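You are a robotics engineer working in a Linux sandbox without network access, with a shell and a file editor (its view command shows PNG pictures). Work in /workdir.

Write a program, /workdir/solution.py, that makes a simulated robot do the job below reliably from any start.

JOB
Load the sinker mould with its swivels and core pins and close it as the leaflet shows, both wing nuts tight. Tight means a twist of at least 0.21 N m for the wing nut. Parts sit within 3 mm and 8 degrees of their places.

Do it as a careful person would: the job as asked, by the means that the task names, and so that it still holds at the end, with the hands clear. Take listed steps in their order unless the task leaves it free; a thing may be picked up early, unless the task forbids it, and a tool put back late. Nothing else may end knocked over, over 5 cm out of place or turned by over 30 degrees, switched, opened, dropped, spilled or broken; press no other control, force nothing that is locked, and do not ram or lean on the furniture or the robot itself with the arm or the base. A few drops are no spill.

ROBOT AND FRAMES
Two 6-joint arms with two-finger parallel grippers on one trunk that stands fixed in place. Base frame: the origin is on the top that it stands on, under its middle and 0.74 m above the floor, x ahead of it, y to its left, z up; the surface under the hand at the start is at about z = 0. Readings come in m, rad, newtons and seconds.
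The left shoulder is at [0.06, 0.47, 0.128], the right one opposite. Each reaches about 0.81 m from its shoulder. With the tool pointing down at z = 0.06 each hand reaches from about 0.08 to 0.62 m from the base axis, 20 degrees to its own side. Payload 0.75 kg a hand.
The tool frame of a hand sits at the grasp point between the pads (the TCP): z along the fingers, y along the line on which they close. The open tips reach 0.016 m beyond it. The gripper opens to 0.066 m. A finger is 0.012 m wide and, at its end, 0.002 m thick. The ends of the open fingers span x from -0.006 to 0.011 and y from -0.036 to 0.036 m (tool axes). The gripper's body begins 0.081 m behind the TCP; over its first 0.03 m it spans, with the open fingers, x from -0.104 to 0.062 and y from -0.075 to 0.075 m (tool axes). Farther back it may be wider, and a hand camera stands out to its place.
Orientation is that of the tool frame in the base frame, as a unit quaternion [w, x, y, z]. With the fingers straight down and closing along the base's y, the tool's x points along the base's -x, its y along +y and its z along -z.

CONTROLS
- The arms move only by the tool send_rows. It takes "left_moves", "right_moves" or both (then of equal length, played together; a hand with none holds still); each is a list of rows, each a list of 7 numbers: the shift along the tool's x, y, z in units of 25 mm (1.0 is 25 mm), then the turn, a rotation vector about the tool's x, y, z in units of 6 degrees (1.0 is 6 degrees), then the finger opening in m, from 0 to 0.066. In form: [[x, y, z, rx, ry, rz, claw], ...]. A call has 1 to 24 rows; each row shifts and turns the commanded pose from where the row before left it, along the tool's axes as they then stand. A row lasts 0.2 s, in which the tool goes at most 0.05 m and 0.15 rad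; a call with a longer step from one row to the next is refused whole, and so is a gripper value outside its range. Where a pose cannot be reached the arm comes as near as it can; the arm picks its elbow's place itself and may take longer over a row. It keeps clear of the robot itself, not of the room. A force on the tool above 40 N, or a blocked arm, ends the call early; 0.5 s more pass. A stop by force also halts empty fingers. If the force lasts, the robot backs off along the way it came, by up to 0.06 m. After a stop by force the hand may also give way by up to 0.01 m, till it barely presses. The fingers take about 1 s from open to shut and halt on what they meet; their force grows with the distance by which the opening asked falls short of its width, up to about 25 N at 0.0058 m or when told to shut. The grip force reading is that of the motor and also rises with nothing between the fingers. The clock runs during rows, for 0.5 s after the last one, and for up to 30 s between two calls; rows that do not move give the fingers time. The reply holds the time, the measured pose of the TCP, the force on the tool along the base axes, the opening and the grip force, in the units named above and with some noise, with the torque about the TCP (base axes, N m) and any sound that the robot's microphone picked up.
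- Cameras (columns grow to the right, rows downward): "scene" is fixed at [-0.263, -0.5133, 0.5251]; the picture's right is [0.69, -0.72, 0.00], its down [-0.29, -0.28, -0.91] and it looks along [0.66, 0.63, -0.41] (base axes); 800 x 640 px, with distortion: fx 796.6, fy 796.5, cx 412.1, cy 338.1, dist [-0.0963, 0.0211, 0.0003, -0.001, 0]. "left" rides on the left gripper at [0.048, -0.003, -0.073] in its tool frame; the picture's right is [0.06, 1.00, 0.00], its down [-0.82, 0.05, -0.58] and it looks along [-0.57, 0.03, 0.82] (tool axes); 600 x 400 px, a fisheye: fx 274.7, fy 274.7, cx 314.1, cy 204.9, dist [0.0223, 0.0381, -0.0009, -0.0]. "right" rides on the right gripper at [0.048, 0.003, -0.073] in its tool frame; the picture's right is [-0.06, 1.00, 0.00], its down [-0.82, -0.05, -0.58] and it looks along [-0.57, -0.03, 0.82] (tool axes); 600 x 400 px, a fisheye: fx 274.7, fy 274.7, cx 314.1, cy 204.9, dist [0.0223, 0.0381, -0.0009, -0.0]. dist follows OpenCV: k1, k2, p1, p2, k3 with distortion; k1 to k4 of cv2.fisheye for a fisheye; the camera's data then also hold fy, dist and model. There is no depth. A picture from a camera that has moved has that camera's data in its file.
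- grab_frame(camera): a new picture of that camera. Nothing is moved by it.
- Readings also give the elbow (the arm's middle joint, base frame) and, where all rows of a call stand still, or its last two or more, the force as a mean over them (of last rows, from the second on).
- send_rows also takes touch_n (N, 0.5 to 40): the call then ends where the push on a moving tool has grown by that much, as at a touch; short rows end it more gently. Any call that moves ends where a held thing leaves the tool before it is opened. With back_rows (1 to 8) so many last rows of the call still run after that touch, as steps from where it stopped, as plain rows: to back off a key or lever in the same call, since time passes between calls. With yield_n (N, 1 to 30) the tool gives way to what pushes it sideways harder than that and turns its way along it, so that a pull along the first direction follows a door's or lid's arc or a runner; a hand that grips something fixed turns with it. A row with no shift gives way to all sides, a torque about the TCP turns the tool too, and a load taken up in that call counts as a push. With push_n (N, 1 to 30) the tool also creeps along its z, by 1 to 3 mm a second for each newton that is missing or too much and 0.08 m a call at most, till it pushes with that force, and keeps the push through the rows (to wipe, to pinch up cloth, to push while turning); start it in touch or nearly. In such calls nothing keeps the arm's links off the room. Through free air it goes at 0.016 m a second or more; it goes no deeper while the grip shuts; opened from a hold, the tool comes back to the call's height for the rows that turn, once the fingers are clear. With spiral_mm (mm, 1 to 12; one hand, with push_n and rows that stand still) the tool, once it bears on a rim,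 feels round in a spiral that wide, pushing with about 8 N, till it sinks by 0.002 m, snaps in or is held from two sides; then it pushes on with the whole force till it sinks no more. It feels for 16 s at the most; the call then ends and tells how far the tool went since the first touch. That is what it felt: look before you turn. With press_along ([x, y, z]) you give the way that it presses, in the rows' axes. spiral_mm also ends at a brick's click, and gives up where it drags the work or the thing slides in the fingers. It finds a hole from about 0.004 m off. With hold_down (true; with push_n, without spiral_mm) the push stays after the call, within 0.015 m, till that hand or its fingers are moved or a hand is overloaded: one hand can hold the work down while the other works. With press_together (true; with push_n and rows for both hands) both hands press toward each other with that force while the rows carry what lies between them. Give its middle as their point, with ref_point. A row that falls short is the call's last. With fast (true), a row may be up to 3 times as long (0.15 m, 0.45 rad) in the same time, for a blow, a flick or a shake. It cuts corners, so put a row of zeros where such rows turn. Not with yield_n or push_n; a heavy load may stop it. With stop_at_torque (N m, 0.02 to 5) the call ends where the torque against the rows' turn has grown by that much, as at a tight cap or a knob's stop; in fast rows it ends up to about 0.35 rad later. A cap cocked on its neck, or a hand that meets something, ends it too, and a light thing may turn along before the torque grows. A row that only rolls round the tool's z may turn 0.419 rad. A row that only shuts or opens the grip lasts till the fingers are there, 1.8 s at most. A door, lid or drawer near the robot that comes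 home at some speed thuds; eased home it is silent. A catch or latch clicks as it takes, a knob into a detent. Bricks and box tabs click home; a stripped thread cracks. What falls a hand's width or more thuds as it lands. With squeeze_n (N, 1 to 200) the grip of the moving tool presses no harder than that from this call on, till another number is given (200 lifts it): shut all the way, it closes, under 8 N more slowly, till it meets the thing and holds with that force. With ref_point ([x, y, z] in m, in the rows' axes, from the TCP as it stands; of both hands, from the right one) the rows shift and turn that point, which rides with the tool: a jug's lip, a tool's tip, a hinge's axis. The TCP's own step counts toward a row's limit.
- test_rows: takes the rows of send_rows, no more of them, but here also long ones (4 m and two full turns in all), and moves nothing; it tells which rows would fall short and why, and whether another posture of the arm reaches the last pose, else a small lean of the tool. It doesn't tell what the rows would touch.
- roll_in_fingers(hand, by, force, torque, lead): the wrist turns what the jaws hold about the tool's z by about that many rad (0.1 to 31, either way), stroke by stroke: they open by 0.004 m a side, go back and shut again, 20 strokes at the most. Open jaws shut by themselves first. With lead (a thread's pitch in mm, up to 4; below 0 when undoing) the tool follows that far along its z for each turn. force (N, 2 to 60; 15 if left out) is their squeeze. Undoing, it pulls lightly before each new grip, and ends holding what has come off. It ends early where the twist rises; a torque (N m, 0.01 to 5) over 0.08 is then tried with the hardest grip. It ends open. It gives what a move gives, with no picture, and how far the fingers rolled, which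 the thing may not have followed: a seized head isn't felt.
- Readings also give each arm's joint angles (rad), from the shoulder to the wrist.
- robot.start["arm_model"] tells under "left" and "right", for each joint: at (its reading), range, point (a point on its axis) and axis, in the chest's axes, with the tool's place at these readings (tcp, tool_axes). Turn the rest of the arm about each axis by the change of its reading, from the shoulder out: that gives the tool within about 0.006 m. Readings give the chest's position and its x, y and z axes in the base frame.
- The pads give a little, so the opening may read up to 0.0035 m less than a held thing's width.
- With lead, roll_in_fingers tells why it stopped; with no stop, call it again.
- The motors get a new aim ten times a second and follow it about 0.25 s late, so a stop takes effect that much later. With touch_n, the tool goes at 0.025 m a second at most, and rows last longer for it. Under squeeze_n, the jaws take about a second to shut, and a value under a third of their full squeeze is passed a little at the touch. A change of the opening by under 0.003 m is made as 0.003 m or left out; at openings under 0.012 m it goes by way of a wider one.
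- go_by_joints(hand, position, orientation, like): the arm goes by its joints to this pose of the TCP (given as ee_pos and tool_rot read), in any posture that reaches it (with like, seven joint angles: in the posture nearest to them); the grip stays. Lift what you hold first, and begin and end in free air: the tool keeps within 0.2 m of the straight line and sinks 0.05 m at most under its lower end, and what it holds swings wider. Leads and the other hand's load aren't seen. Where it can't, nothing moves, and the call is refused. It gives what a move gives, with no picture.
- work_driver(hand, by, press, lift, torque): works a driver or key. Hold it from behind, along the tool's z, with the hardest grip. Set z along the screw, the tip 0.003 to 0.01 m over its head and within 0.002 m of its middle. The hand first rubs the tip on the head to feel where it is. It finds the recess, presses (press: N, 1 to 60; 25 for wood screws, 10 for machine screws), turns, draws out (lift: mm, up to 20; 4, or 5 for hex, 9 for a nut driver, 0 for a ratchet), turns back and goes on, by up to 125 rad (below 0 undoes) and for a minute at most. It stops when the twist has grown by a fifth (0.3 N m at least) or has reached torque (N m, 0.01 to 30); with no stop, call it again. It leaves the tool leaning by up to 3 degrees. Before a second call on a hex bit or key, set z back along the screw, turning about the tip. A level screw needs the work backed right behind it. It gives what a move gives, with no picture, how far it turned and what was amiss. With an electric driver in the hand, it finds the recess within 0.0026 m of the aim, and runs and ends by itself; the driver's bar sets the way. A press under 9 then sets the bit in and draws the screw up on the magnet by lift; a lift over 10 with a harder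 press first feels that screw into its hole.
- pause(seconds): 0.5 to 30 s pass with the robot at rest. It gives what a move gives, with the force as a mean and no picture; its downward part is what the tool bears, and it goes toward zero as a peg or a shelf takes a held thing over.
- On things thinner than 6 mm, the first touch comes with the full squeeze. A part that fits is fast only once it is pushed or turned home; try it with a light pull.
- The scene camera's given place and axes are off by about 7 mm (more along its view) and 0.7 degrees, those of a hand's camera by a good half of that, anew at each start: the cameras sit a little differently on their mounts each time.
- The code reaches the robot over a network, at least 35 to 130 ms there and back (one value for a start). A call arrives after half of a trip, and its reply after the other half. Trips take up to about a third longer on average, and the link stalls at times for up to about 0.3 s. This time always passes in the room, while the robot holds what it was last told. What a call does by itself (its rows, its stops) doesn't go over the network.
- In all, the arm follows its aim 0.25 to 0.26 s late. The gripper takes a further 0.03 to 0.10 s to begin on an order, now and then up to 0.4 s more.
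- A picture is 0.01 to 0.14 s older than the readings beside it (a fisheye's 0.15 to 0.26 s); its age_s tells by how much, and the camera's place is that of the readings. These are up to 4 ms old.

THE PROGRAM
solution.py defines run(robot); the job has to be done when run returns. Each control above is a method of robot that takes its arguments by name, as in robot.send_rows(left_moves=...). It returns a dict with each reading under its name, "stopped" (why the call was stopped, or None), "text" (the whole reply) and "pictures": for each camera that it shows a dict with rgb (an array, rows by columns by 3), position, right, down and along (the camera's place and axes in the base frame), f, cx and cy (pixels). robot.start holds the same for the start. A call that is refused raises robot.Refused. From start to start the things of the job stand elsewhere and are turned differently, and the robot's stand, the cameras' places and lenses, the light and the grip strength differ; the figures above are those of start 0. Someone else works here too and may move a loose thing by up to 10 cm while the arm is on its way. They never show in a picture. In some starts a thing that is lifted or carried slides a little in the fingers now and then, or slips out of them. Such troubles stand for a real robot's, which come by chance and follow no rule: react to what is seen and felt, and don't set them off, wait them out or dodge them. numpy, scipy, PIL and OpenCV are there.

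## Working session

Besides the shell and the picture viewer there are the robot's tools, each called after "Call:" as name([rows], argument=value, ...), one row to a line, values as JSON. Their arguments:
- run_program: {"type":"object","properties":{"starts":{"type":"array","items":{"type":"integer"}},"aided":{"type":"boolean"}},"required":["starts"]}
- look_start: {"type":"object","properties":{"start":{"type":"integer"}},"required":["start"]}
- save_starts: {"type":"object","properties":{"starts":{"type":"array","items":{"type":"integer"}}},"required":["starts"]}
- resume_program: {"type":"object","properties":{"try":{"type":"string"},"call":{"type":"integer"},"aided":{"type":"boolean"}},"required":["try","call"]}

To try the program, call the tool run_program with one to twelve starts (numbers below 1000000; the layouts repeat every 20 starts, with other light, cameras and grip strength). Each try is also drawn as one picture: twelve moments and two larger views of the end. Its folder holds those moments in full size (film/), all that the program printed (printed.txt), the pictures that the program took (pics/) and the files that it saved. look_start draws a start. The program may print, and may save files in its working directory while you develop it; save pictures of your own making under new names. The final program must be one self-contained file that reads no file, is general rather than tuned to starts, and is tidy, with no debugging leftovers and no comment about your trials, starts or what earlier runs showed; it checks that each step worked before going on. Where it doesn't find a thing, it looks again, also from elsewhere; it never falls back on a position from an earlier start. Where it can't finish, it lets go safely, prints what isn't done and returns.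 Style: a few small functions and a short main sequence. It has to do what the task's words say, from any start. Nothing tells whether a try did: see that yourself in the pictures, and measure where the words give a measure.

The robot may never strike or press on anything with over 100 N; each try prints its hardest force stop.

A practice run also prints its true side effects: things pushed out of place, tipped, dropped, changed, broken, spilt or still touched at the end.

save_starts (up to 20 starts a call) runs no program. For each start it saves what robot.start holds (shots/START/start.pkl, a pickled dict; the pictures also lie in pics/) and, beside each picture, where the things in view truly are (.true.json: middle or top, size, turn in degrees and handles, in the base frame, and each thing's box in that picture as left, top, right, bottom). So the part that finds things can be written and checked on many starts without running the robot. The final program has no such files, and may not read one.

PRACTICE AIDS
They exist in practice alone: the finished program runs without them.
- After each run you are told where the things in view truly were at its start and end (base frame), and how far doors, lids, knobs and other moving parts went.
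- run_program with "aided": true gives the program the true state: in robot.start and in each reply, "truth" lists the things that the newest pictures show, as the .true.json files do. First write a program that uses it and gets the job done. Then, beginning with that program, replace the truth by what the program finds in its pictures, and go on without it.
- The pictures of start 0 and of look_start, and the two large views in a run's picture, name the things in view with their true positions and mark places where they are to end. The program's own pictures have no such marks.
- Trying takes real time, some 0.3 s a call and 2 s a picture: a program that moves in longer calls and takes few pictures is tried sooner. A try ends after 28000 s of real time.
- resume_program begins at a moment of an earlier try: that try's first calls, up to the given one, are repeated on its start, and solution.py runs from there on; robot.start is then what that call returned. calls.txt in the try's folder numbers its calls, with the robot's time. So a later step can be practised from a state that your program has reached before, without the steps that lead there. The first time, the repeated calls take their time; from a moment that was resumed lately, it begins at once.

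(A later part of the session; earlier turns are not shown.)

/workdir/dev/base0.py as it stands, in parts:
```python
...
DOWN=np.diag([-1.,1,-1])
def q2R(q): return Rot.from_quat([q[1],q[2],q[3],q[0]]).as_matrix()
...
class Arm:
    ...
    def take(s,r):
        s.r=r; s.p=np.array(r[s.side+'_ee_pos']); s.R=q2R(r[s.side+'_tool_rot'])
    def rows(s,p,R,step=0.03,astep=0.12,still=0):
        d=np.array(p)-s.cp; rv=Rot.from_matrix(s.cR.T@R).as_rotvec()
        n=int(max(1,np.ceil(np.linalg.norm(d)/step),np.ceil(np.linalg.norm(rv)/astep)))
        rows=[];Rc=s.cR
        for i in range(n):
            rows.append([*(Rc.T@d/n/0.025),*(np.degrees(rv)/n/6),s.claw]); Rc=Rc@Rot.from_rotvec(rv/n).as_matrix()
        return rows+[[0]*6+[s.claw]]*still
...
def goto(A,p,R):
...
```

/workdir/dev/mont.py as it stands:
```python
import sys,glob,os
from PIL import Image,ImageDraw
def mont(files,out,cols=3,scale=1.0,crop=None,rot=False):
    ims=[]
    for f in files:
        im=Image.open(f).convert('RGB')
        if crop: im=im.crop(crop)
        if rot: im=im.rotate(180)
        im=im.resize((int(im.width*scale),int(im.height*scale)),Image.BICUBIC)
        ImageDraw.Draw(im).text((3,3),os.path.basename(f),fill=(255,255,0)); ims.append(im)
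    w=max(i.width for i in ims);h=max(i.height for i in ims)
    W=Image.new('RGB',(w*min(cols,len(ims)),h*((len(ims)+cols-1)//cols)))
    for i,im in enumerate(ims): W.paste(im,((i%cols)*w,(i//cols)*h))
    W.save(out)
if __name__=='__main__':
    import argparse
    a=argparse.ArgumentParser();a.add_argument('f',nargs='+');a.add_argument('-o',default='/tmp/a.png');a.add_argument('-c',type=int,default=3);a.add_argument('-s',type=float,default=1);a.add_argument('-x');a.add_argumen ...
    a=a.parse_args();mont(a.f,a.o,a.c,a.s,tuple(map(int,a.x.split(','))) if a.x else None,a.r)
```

View /tmp/a.png

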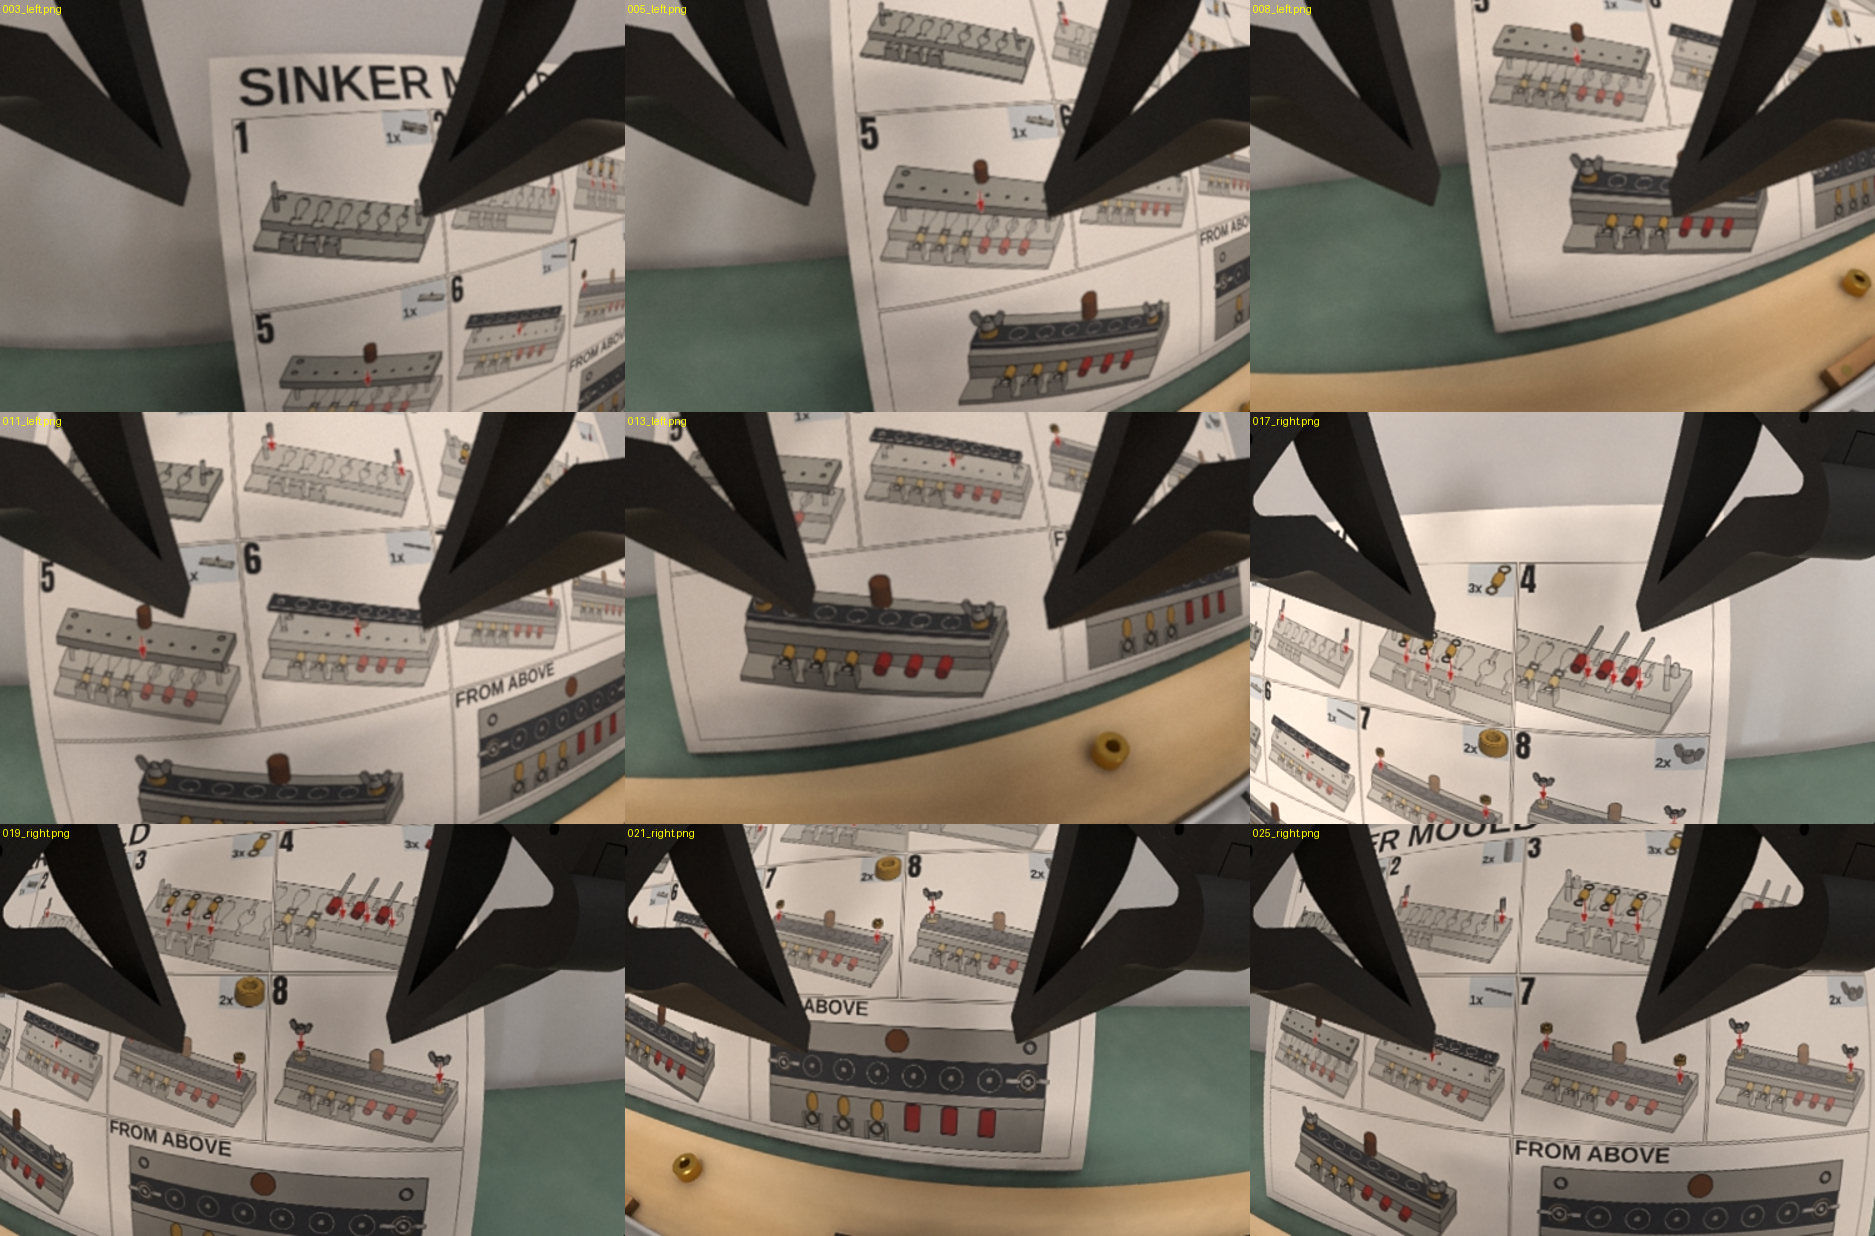

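```bash
cd /workdir/runs/004_start14/pics; F=($(ls *.png | grep -v 000_)); python3 /workdir/dev/mont.py 030_left.png 033_left.png 037_left.png 039_left.png 042_left.png 044_left.png -r -x 120,0,520,260 -s 2.3 -c 2 -o /tmp/a.png;  python3 /workdir/dev/mont.py 047_left.png 050_right.png 053_right.png 055_right.png 058_right.png 062_right.png  -r -x 120,0,520,260 -s 2.3 -c 2 -o /tmp/b.png
```

```text
(no output)
```

View /tmp/a.png

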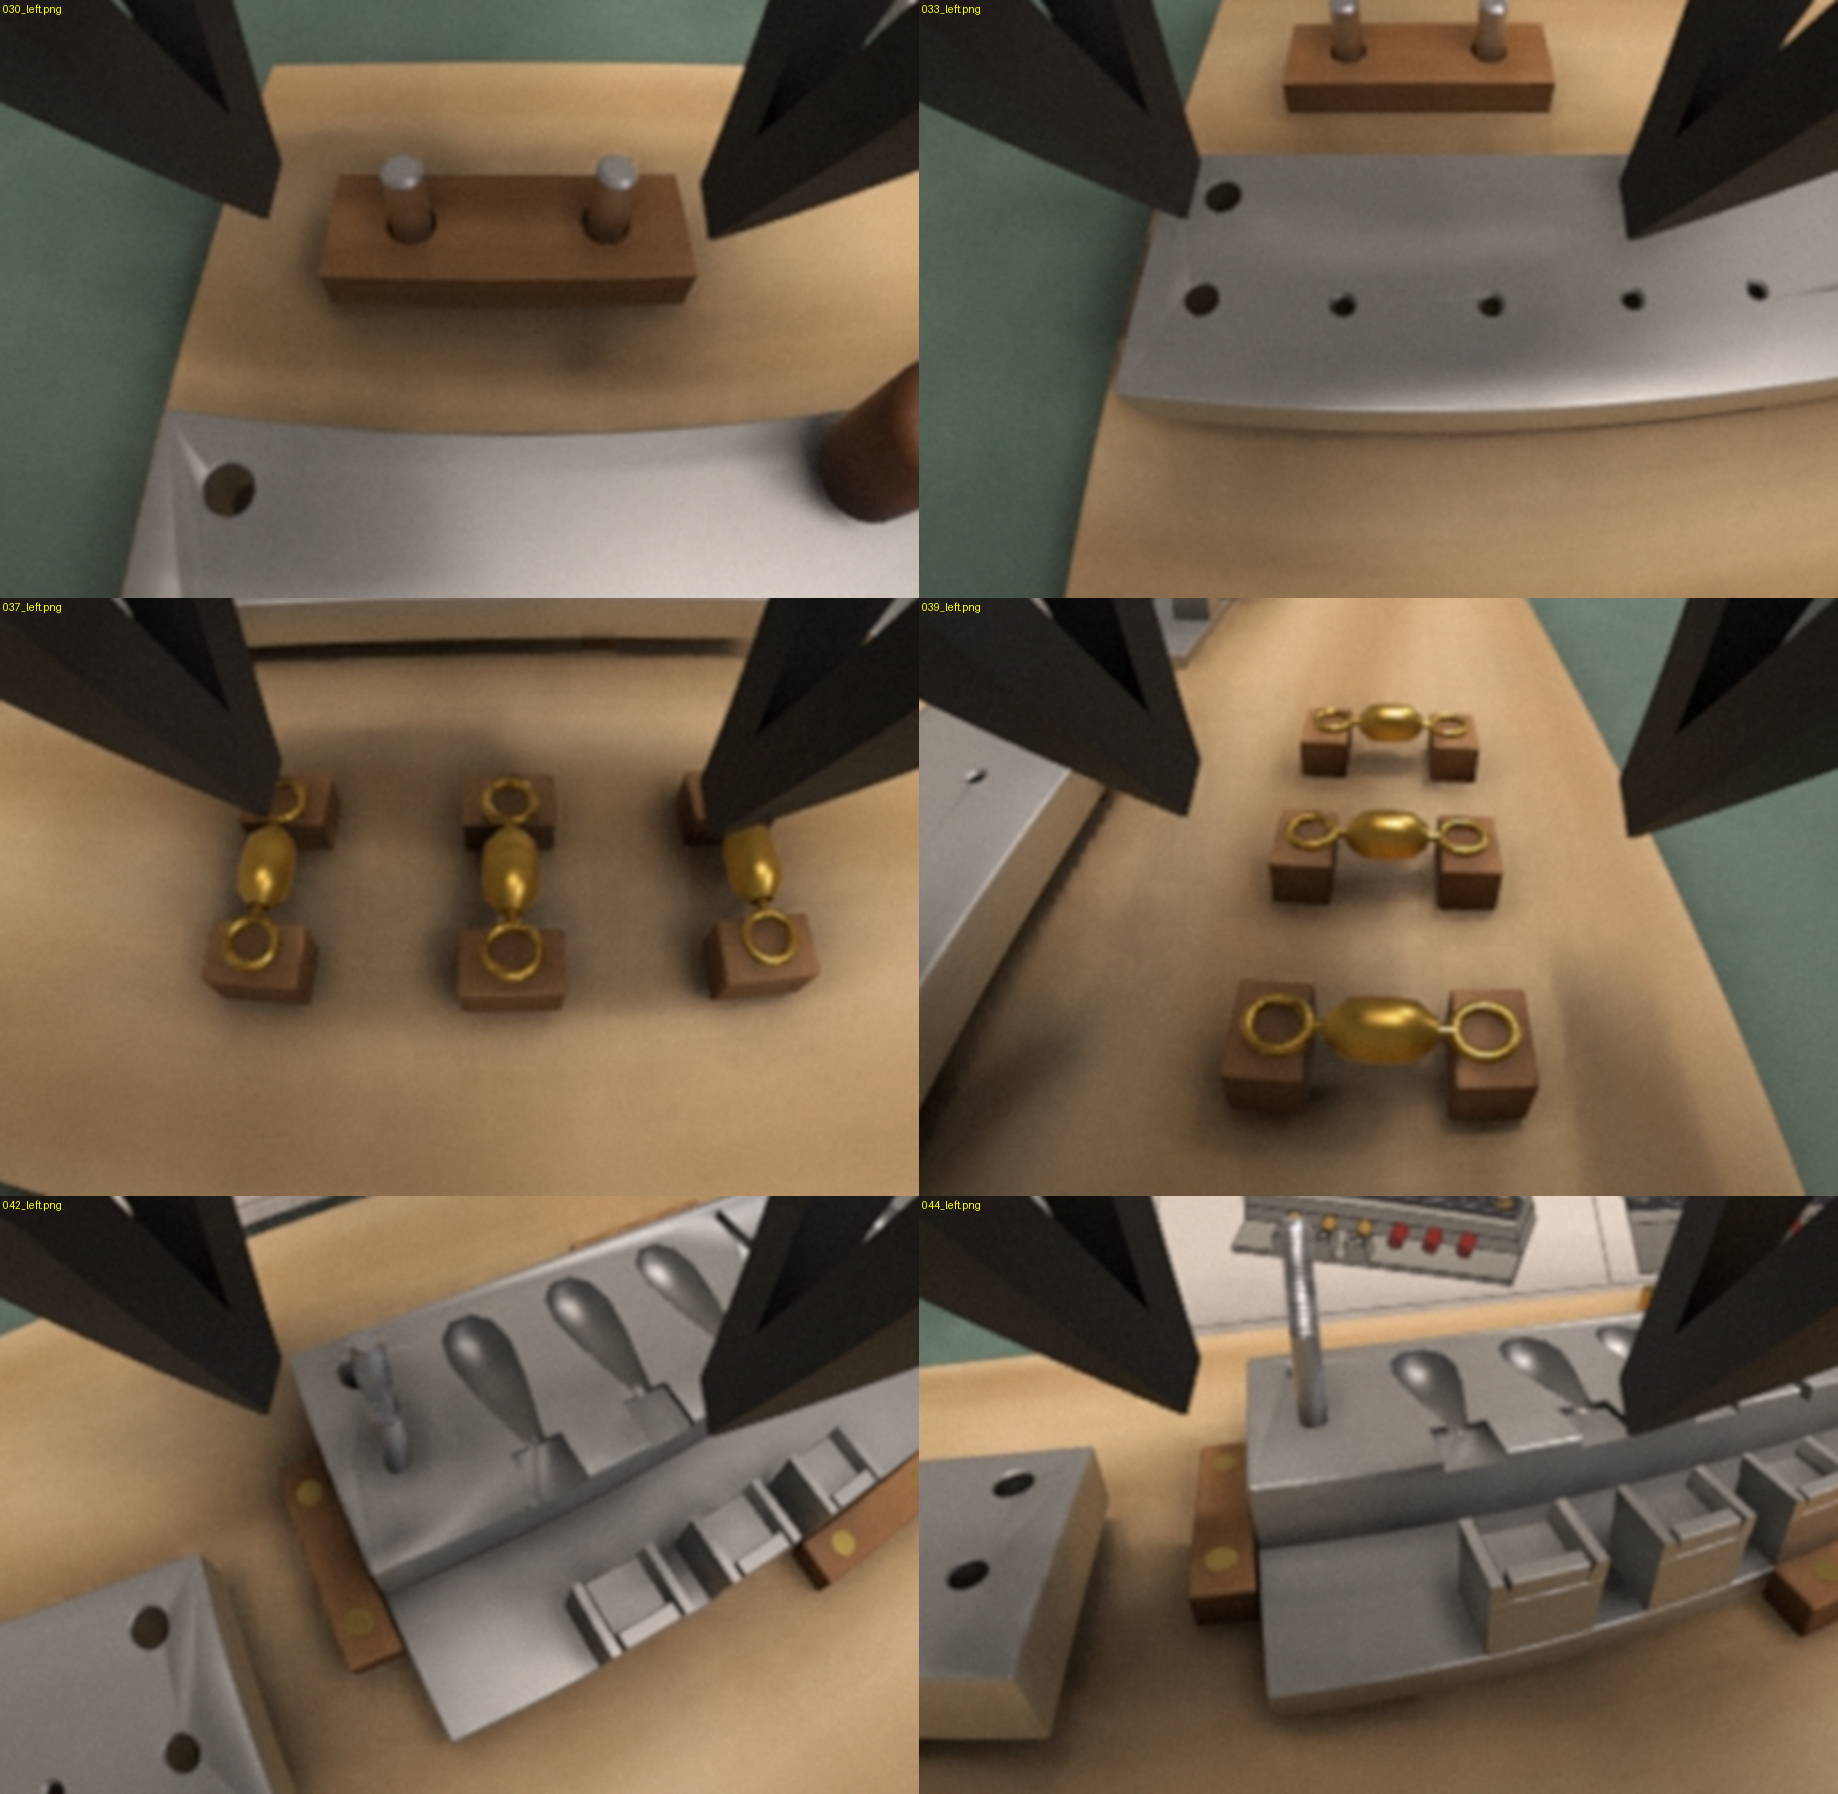

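View /tmp/b.png

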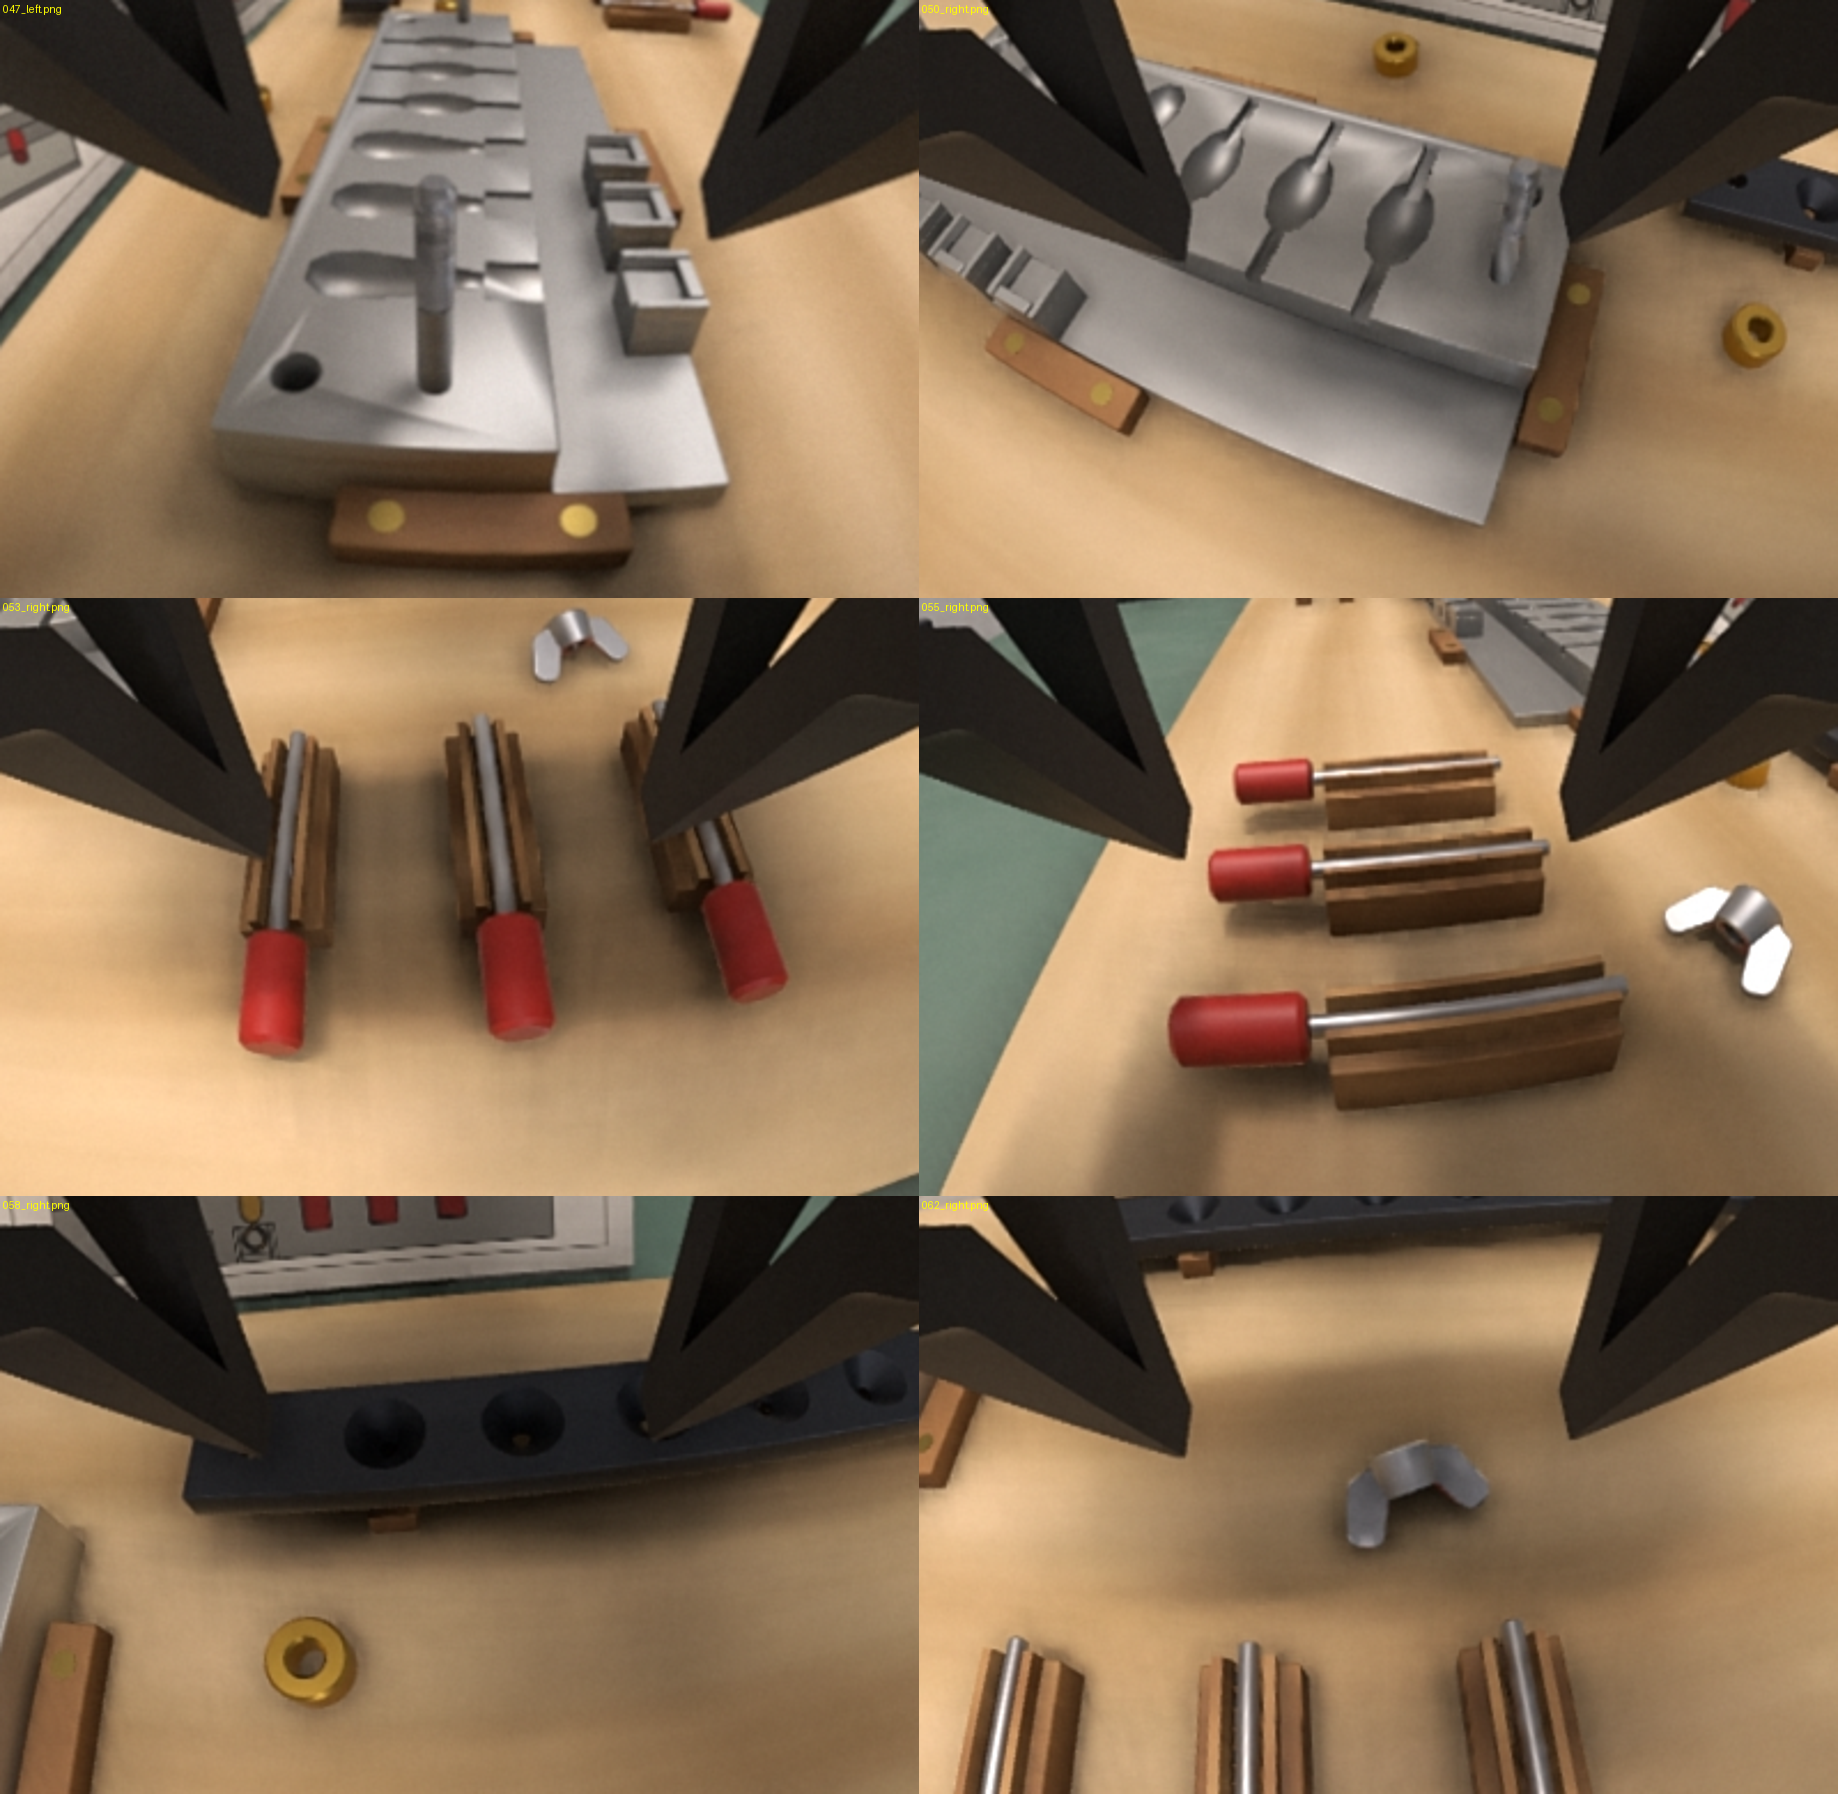

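```bash
cd /workdir
cat > dev/kin.py <<'E'
import numpy as np
from scipy.spatial.transform import Rotation as Rot
def Rx(a): c,s=np.cos(a),np.sin(a); return np.array([[1,0,0],[0,c,-s],[0,s,c]])
def Ry(a): c,s=np.cos(a),np.sin(a); return np.array([[c,0,s],[0,1,0],[-s,0,c]])
def Rz(a): c,s=np.cos(a),np.sin(a); return np.array([[c,-s,0],[s,c,0],[0,0,1]])
MT=np.array([[0,0,1],[0,1,0],[-1,0,0.]])
def sh(side): return np.array([0.06,0.47 if side=='left' else -0.47,0.128])
def fk(side,a):
    R=Rz(a[0])@Ry(a[1]); e=sh(side)+R@[0.06,0,0.3]
    R=R@Ry(a[2]); w=e+R@[0.3,0,0]
    R=R@Rx(a[3])@Ry(a[4])@Rx(a[5])@MT
    return w+0.2*R[:,2],R,e
def ik(side,p,R):
    w=np.array(p)-0.2*R[:,2]-sh(side); a1=np.arctan2(w[1],w[0]); r=np.hypot(w[0],w[1]); d=np.linalg.norm(w)
    L1=np.hypot(.06,.3);L2=.3
    if d>L1+L2: return None
    A=np.arccos((L1*L1+d*d-L2*L2)/(2*L1*d)); B=np.arccos((L2*L2+d*d-L1*L1)/(2*L2*d)); el=np.arctan2(w[2],r)
    a2=np.arctan2(.3,.06)-(el+A); a3=-(el-B)-a2
    W=(Rz(a1)@Ry(a2+a3)).T@R@MT.T
    return np.array([a1,a2,a3,np.arctan2(W[1,0],-W[2,0]),np.arccos(W[0,0]),np.arctan2(W[0,1],W[0,2])])
def jr(side,j):
    s=-1 if side=='left' else 1
    return np.array([s*j[0],j[1],j[3]-np.pi/2,s*j[4],j[5],s*j[6]])
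E
python3 - <<'E'
import sys,pickle; sys.path.insert(0,'/workdir/dev')
from kin import *; from base0 import q2R
np.set_printoptions(precision=4,suppress=True,linewidth=150)
for s in (0,1,13,18):
  d=pickle.load(open(f'/workdir/shots/{s}/start.pkl','rb'))
  for side in ('left','right'):
    a=jr(side,d['arm_model'][side]['at']); p,R,e=fk(side,a)
    print((p-d[side+'_ee_pos'])*1e3,(e-d[side+'_elbow'])*1e3,Rot.from_matrix(R@q2R(d[side+'_tool_rot']).T).as_rotvec(), ik(side,p,R)-a)
    P=d['pictures'][side]; print('   cam',R.T@(P['position']-p),(R.T@np.c_[P['right'],P['down'],P['along']]).T.ravel(),P['f'],P['cx'],P['cy'],P['dist'])
E
cat dev/base0.py dev/kin.py > solution.py; cat >> solution.py <<'E'
def run(robot):
    L=Arm(robot,'left'); Rr=Arm(robot,'right'); log=[]
    goto(Rr,[0.25,-0.35,0.25],DOWN)
    A=L
    def rec(tag,r):
        log.append((tag,A.cp.copy(),A.cR.copy(),{k:v for k,v in r.items() if k not in('pictures','truth')}))
    def jm(a,still=1):
        p,R,_=fk(A.side,a); rows=A.rows(p,R,still=still)
        r=robot.send_rows(left_moves=[list(map(float,x)) for x in rows]); A.take(r); A.cp=p;A.cR=R; return r
    r=goto(L,[0.38,0.15,0.13],DOWN); rec('g',r); print(r['text'])
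    print(robot.test_rows(left_moves=[[-20,0,0,0,0,0,0.066]])['text'])
    for i in range(3): rec('pause',robot.pause(seconds=2))
    a0=ik('left',A.cp,A.cR)
    for j in range(6):
        st=[0.004,0.004,0.004,0.008,0.008,0.008][j]
        for k in [1,2,3,4,5,6,7,8,7,6,5,4,3,2,1,0,-1,-2,-3,-4,-5,-6,-7,-8,0]:
            a=a0.copy(); a[j]+=k*st; rec(('j',j,k*st),jm(a))
            if k in (8,-8): rec(('j',j,k*st),robot.pause(seconds=2))
    pickle.dump(log,open('log.pkl','wb'))
E
```

```text
[ 0.2392 -0.3906 -0.1725] [ 0.1856 -0.355  -0.2185] [-0.0008  0.0003 -0.0006] [ 0. -0.  0.  0. -0.  0.]
   cam [ 0.0477 -0.0034 -0.0736] [ 0.0613  0.9981 -0.0007 -0.816   0.0497 -0.576  -0.5748  0.0358  0.8175] 274.7 314.1 204.9 [ 0.0223  0.0381 -0.0009 -0.    ]
[ 0.1134  0.0513 -0.4728] [-0.2928  0.6161 -0.1642] [0.0003 0.0003 0.0023] [ 0. -0.  0.  0. -0.  0.]
   cam [ 0.0478  0.0031 -0.0744] [-0.06    0.9982 -0.0007 -0.8163 -0.0495 -0.5756 -0.5746 -0.034   0.8178] 274.7 314.1 204.9 [ 0.0223  0.0381 -0.0009 -0.    ]
[ 0.0479 -0.4426 -0.4838] [ 0.5522 -0.2939  0.1431] [-0.0002  0.0012  0.0006] [ 0.  0.  0. -0. -0. -0.]
   cam [ 0.0492 -0.0029 -0.074 ] [ 0.0603  0.9982 -0.0003 -0.8167  0.0492 -0.5749 -0.5738  0.0349  0.8183] 274.7 314.1 204.9 [ 0.0223  0.0381 -0.0009 -0.    ]
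[ 0.3243  0.4057 -0.4156] [ 0.3757  0.7697 -0.0119] [0.0001 0.0006 0.0008] [ 0.  0. -0. -0.  0.  0.]
   cam [ 0.0477  0.0023 -0.0744] [-0.0604  0.9982 -0.0005 -0.8166 -0.0497 -0.575  -0.5739 -0.0344  0.8181] 274.7 314.1 204.9 [ 0.0223  0.0381 -0.0009 -0.    ]
[ 0.0434 -0.2214 -0.3095] [-0.2629 -0.3154 -0.3117] [-0.      0.0011  0.0002] [ 0. -0. -0. -0.  0.  0.]
   cam [ 0.0487 -0.0028 -0.0738] [ 0.0591  0.9983 -0.0008 -0.816   0.0479 -0.5761 -0.5751  0.0348  0.8174] 274.7 314.1 204.9 [ 0.0223  0.0381 -0.0009 -0.    ]
[ 0.3171  0.3559 -0.1862] [ 0.5534  0.247  -0.075 ] [-0.0008  0.0006 -0.0004] [-0.  0.  0. -0. -0. -0.]
   cam [ 0.0477  0.0025 -0.074 ] [-0.0617  0.9981 -0.0011 -0.8158 -0.0511 -0.5761 -0.5751 -0.0345  0.8174] 274.7 314.1 204.9 [ 0.0223  0.0381 -0.0009 -0.    ]
[ 0.2359 -0.2965  0.0424] [ 0.3534 -0.8227 -0.3641] [ 0.0004  0.0017 -0.0002] [-0.  0. -0. -0. -0. -0.]
   cam [ 0.0481 -0.0035 -0.0737] [ 0.0615  0.9982  0.0004 -0.816   0.0506 -0.5758 -0.5746  0.0352  0.8177] 274.7 314.1 204.9 [ 0.0223  0.0381 -0.0009 -0.    ]
[-0.0271  0.3436 -0.5465] [ 0.017   0.6372 -0.8792] [0.0002 0.0002 0.0025] [ 0.  0.  0.  0. -0.  0.]
   cam [ 0.0476  0.0028 -0.0743] [-0.0594  0.9982  0.0002 -0.816  -0.0485 -0.5759 -0.5749 -0.0343  0.8176] 274.7 314.1 204.9 [ 0.0223  0.0381 -0.0009 -0.    ]
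```

Call:
run_program(starts=[14])

```text
start 14: the program ran to its end; ended at 189 s after 168 calls; force stops 0; side effects: none; picture: runs/005_start14/film.png
truly, at the start (base frame, m): locating dowel middle [0.445, 0.34, 0.035], turned -90.0 degrees; locating dowel middle [0.445, 0.3, 0.035], turned -90.0 degrees; barrel swivel middle [0.275, 0.265, 0.03], turned -90.0 degrees; barrel swivel middle [0.275, 0.22, 0.03], turned -90.0 degrees; barrel swivel middle [0.275, 0.175, 0.03], turned -90.0 degrees; core pin middle [0.289, -0.155, 0.031], turned -90.0 degrees; core pin middle [0.289, -0.2, 0.031], turned -90.0 degrees; core pin middle [0.289, -0.245, 0.031], turned -90.0 degrees; upper mould half middle [0.37, 0.265, 0.047], turned -90.0 degrees; sprue plate middle [0.455, -0.245, 0.03], turned -90.0 degrees; spacer collar middle [0.482, -0.031, 0.023], turned 137.0 degrees; spacer collar middle [0.412, -0.159, 0.023], turned -26.0 degrees; wing nut middle [0.36, -0.231, 0.023], turned -73.0 degrees; wing nut middle [0.301, -0.361, 0.023], turned -39.0 degrees; lower mould half middle [0.393, 0.01, 0.049], turned -90.0 degrees; mould project board middle [0.36, 0.01, 0.017], turned -90.0 degrees
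truly, at the end (base frame, m): locating dowel middle [0.445, 0.34, 0.035], turned -90.0 degrees; barrel swivel middle [0.275, 0.265, 0.03], turned -90.0 degrees; barrel swivel middle [0.275, 0.22, 0.03], turned -90.0 degrees; barrel swivel middle [0.275, 0.175, 0.03], turned -90.0 degrees; core pin middle [0.289, -0.155, 0.031], turned -90.0 degrees; core pin middle [0.289, -0.2, 0.031], turned -90.0 degrees; core pin middle [0.289, -0.245, 0.031], turned -90.0 degrees; upper mould half middle [0.37, 0.265, 0.047], turned -90.0 degrees; sprue plate middle [0.455, -0.245, 0.03], turned -90.0 degrees; spacer collar middle [0.482, -0.031, 0.023], turned 137.0 degrees; spacer collar middle [0.412, -0.159, 0.023], turned -26.0 degrees; wing nut middle [0.36, -0.231, 0.023], turned -73.0 degrees; wing nut middle [0.301, -0.361, 0.023], turned -39.0 degrees; lower mould half middle [0.393, 0.01, 0.049], turned -90.0 degrees; mould project board middle [0.36, 0.01, 0.017], turned -90.0 degrees; blue fishing t-shirt middle [0.405, -0.509, 0.035], its own corners (two of the hem, then the upper outer ends) [[0.41, -0.428, 0.002], [0.428, -0.504, 0.001], [0.307, -0.525, 0.001], [0.478, -0.448, 0.003]], the middle of its top edge [0.352, -0.601, 0.002], 17% lying open
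right goto [ 0.25 -0.35  0.25] err mm [ 1.2  2.8 -2.9] deg [-0.5  0.6  0.1] None [4.2, 4.8, 4.6] 1.4
left goto [0.38 0.15 0.13] err mm [-1.  -0.1 -2.7] deg [ 0.3  0.3 -0.1] None [1.2, 0.2, 2.9] 2.5
clock: 2.5
left_ee_pos: [0.379, 0.1499, 0.1273]
left_tool_rot: [-0.003, 0.001, 1.0, 0.003]
left_ft_force: [1.2, 0.2, 2.9]
left_wrist_torque: [0.11, 0.02, 0.11]
left_opening: 0.0659
left_grasp_force: 0.1
left_joint angles: [0.787, 0.354, 0.0, 1.422, -0.002, 1.374, 0.784]
left_elbow: [0.1731, 0.357, 0.389]
right_ee_pos: [0.2508, -0.3475, 0.2468]
right_tool_rot: [-0.006, -0.001, 1.0, -0.004]
right_ft_force: [3.7, 4.1, 4.0]
right_wrist_torque: [0.08, -0.05, -0.07]
right_opening: 0.0659
right_grasp_force: 0.0
right_joint angles: [0.569, -0.428, 0.0, 1.929, 0.0, 1.655, 0.565]
right_elbow: [0.001, -0.508, 0.4259]
chest position: [-0.0001, -0.0, 0.128]
chest axes: [[1.0, 0.0, 0.0], [0.0, 1.0, 0.0], [0.0, 0.0, 1.0]]
left hand would fall short: row 1 (row 1: the arm is stretched; short by 0.346 m and 0.0 rad; no clear posture reaches the last pose from here)
```

```bash
cd /workdir; ls -l --time-style=full-iso runs/00[45]*/ | grep -v "^d"; python3 - <<'E'
import sys,pickle; sys.path.insert(0,'/workdir/dev')
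from kin import *; from base0 import q2R
np.set_printoptions(precision=1,suppress=True,linewidth=150)
log=pickle.load(open('runs/005_start14/log.pkl','rb'))
import matplotlib; matplotlib.use('Agg'); import matplotlib.pyplot as plt
fig,ax=plt.subplots(2,3,figsize=(15,9))
C=np.array([ik('left',l[1],l[2]) for l in log]); Q=np.array([ik('left',l[3]['left_ee_pos'],q2R(l[3]['left_tool_rot'])) for l in log]); Q2=np.array([jr('left',l[3]['left_joint angles']) for l in log])
for j in range(6):
    a=ax.flat[j]; a.plot((C[:,j]-C[0,j])*1e3,'k-'); a.plot((Q[:,j]-C[0,j])*1e3,'r.-'); a.plot((Q2[:,j]-C[0,j])*1e3,'b.',ms=3); a.grid()
plt.tight_layout(); plt.savefig('/tmp/a.png',dpi=100)
E
```

```text
runs/004_start14/:
total 1176
-rw-r--r-- 1 agent agent    1195 1970-01-01 00:00:00.000000000 +0000 calls.txt
-rw-r--r-- 1 agent agent 1180299 1970-01-01 00:00:00.000000000 +0000 film.png
-rw-r--r-- 1 agent agent    3344 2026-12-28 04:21:29.282129249 +0000 printed.txt
-rw-r--r-- 1 agent agent    3977 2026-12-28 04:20:44.769312671 +0000 solution.py

runs/005_start14/:
total 1428
-rw-r--r-- 1 agent agent    3442 1970-01-01 00:00:00.000000000 +0000 calls.txt
-rw-r--r-- 1 agent agent 1098919 1970-01-01 00:00:00.000000000 +0000 film.png
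-rw-r--r-- 1 agent agent  333951 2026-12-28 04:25:34.488045145 +0000 log.pkl
-rw-r--r-- 1 agent agent    1059 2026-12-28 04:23:55.884717018 +0000 printed.txt
-rw-r--r-- 1 agent agent    4843 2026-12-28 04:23:53.720872440 +0000 solution.pyTraceback (most recent call last):
  File "<stdin>", line 5, in <module>
ModuleNotFoundError: No module named 'matplotlib'
```

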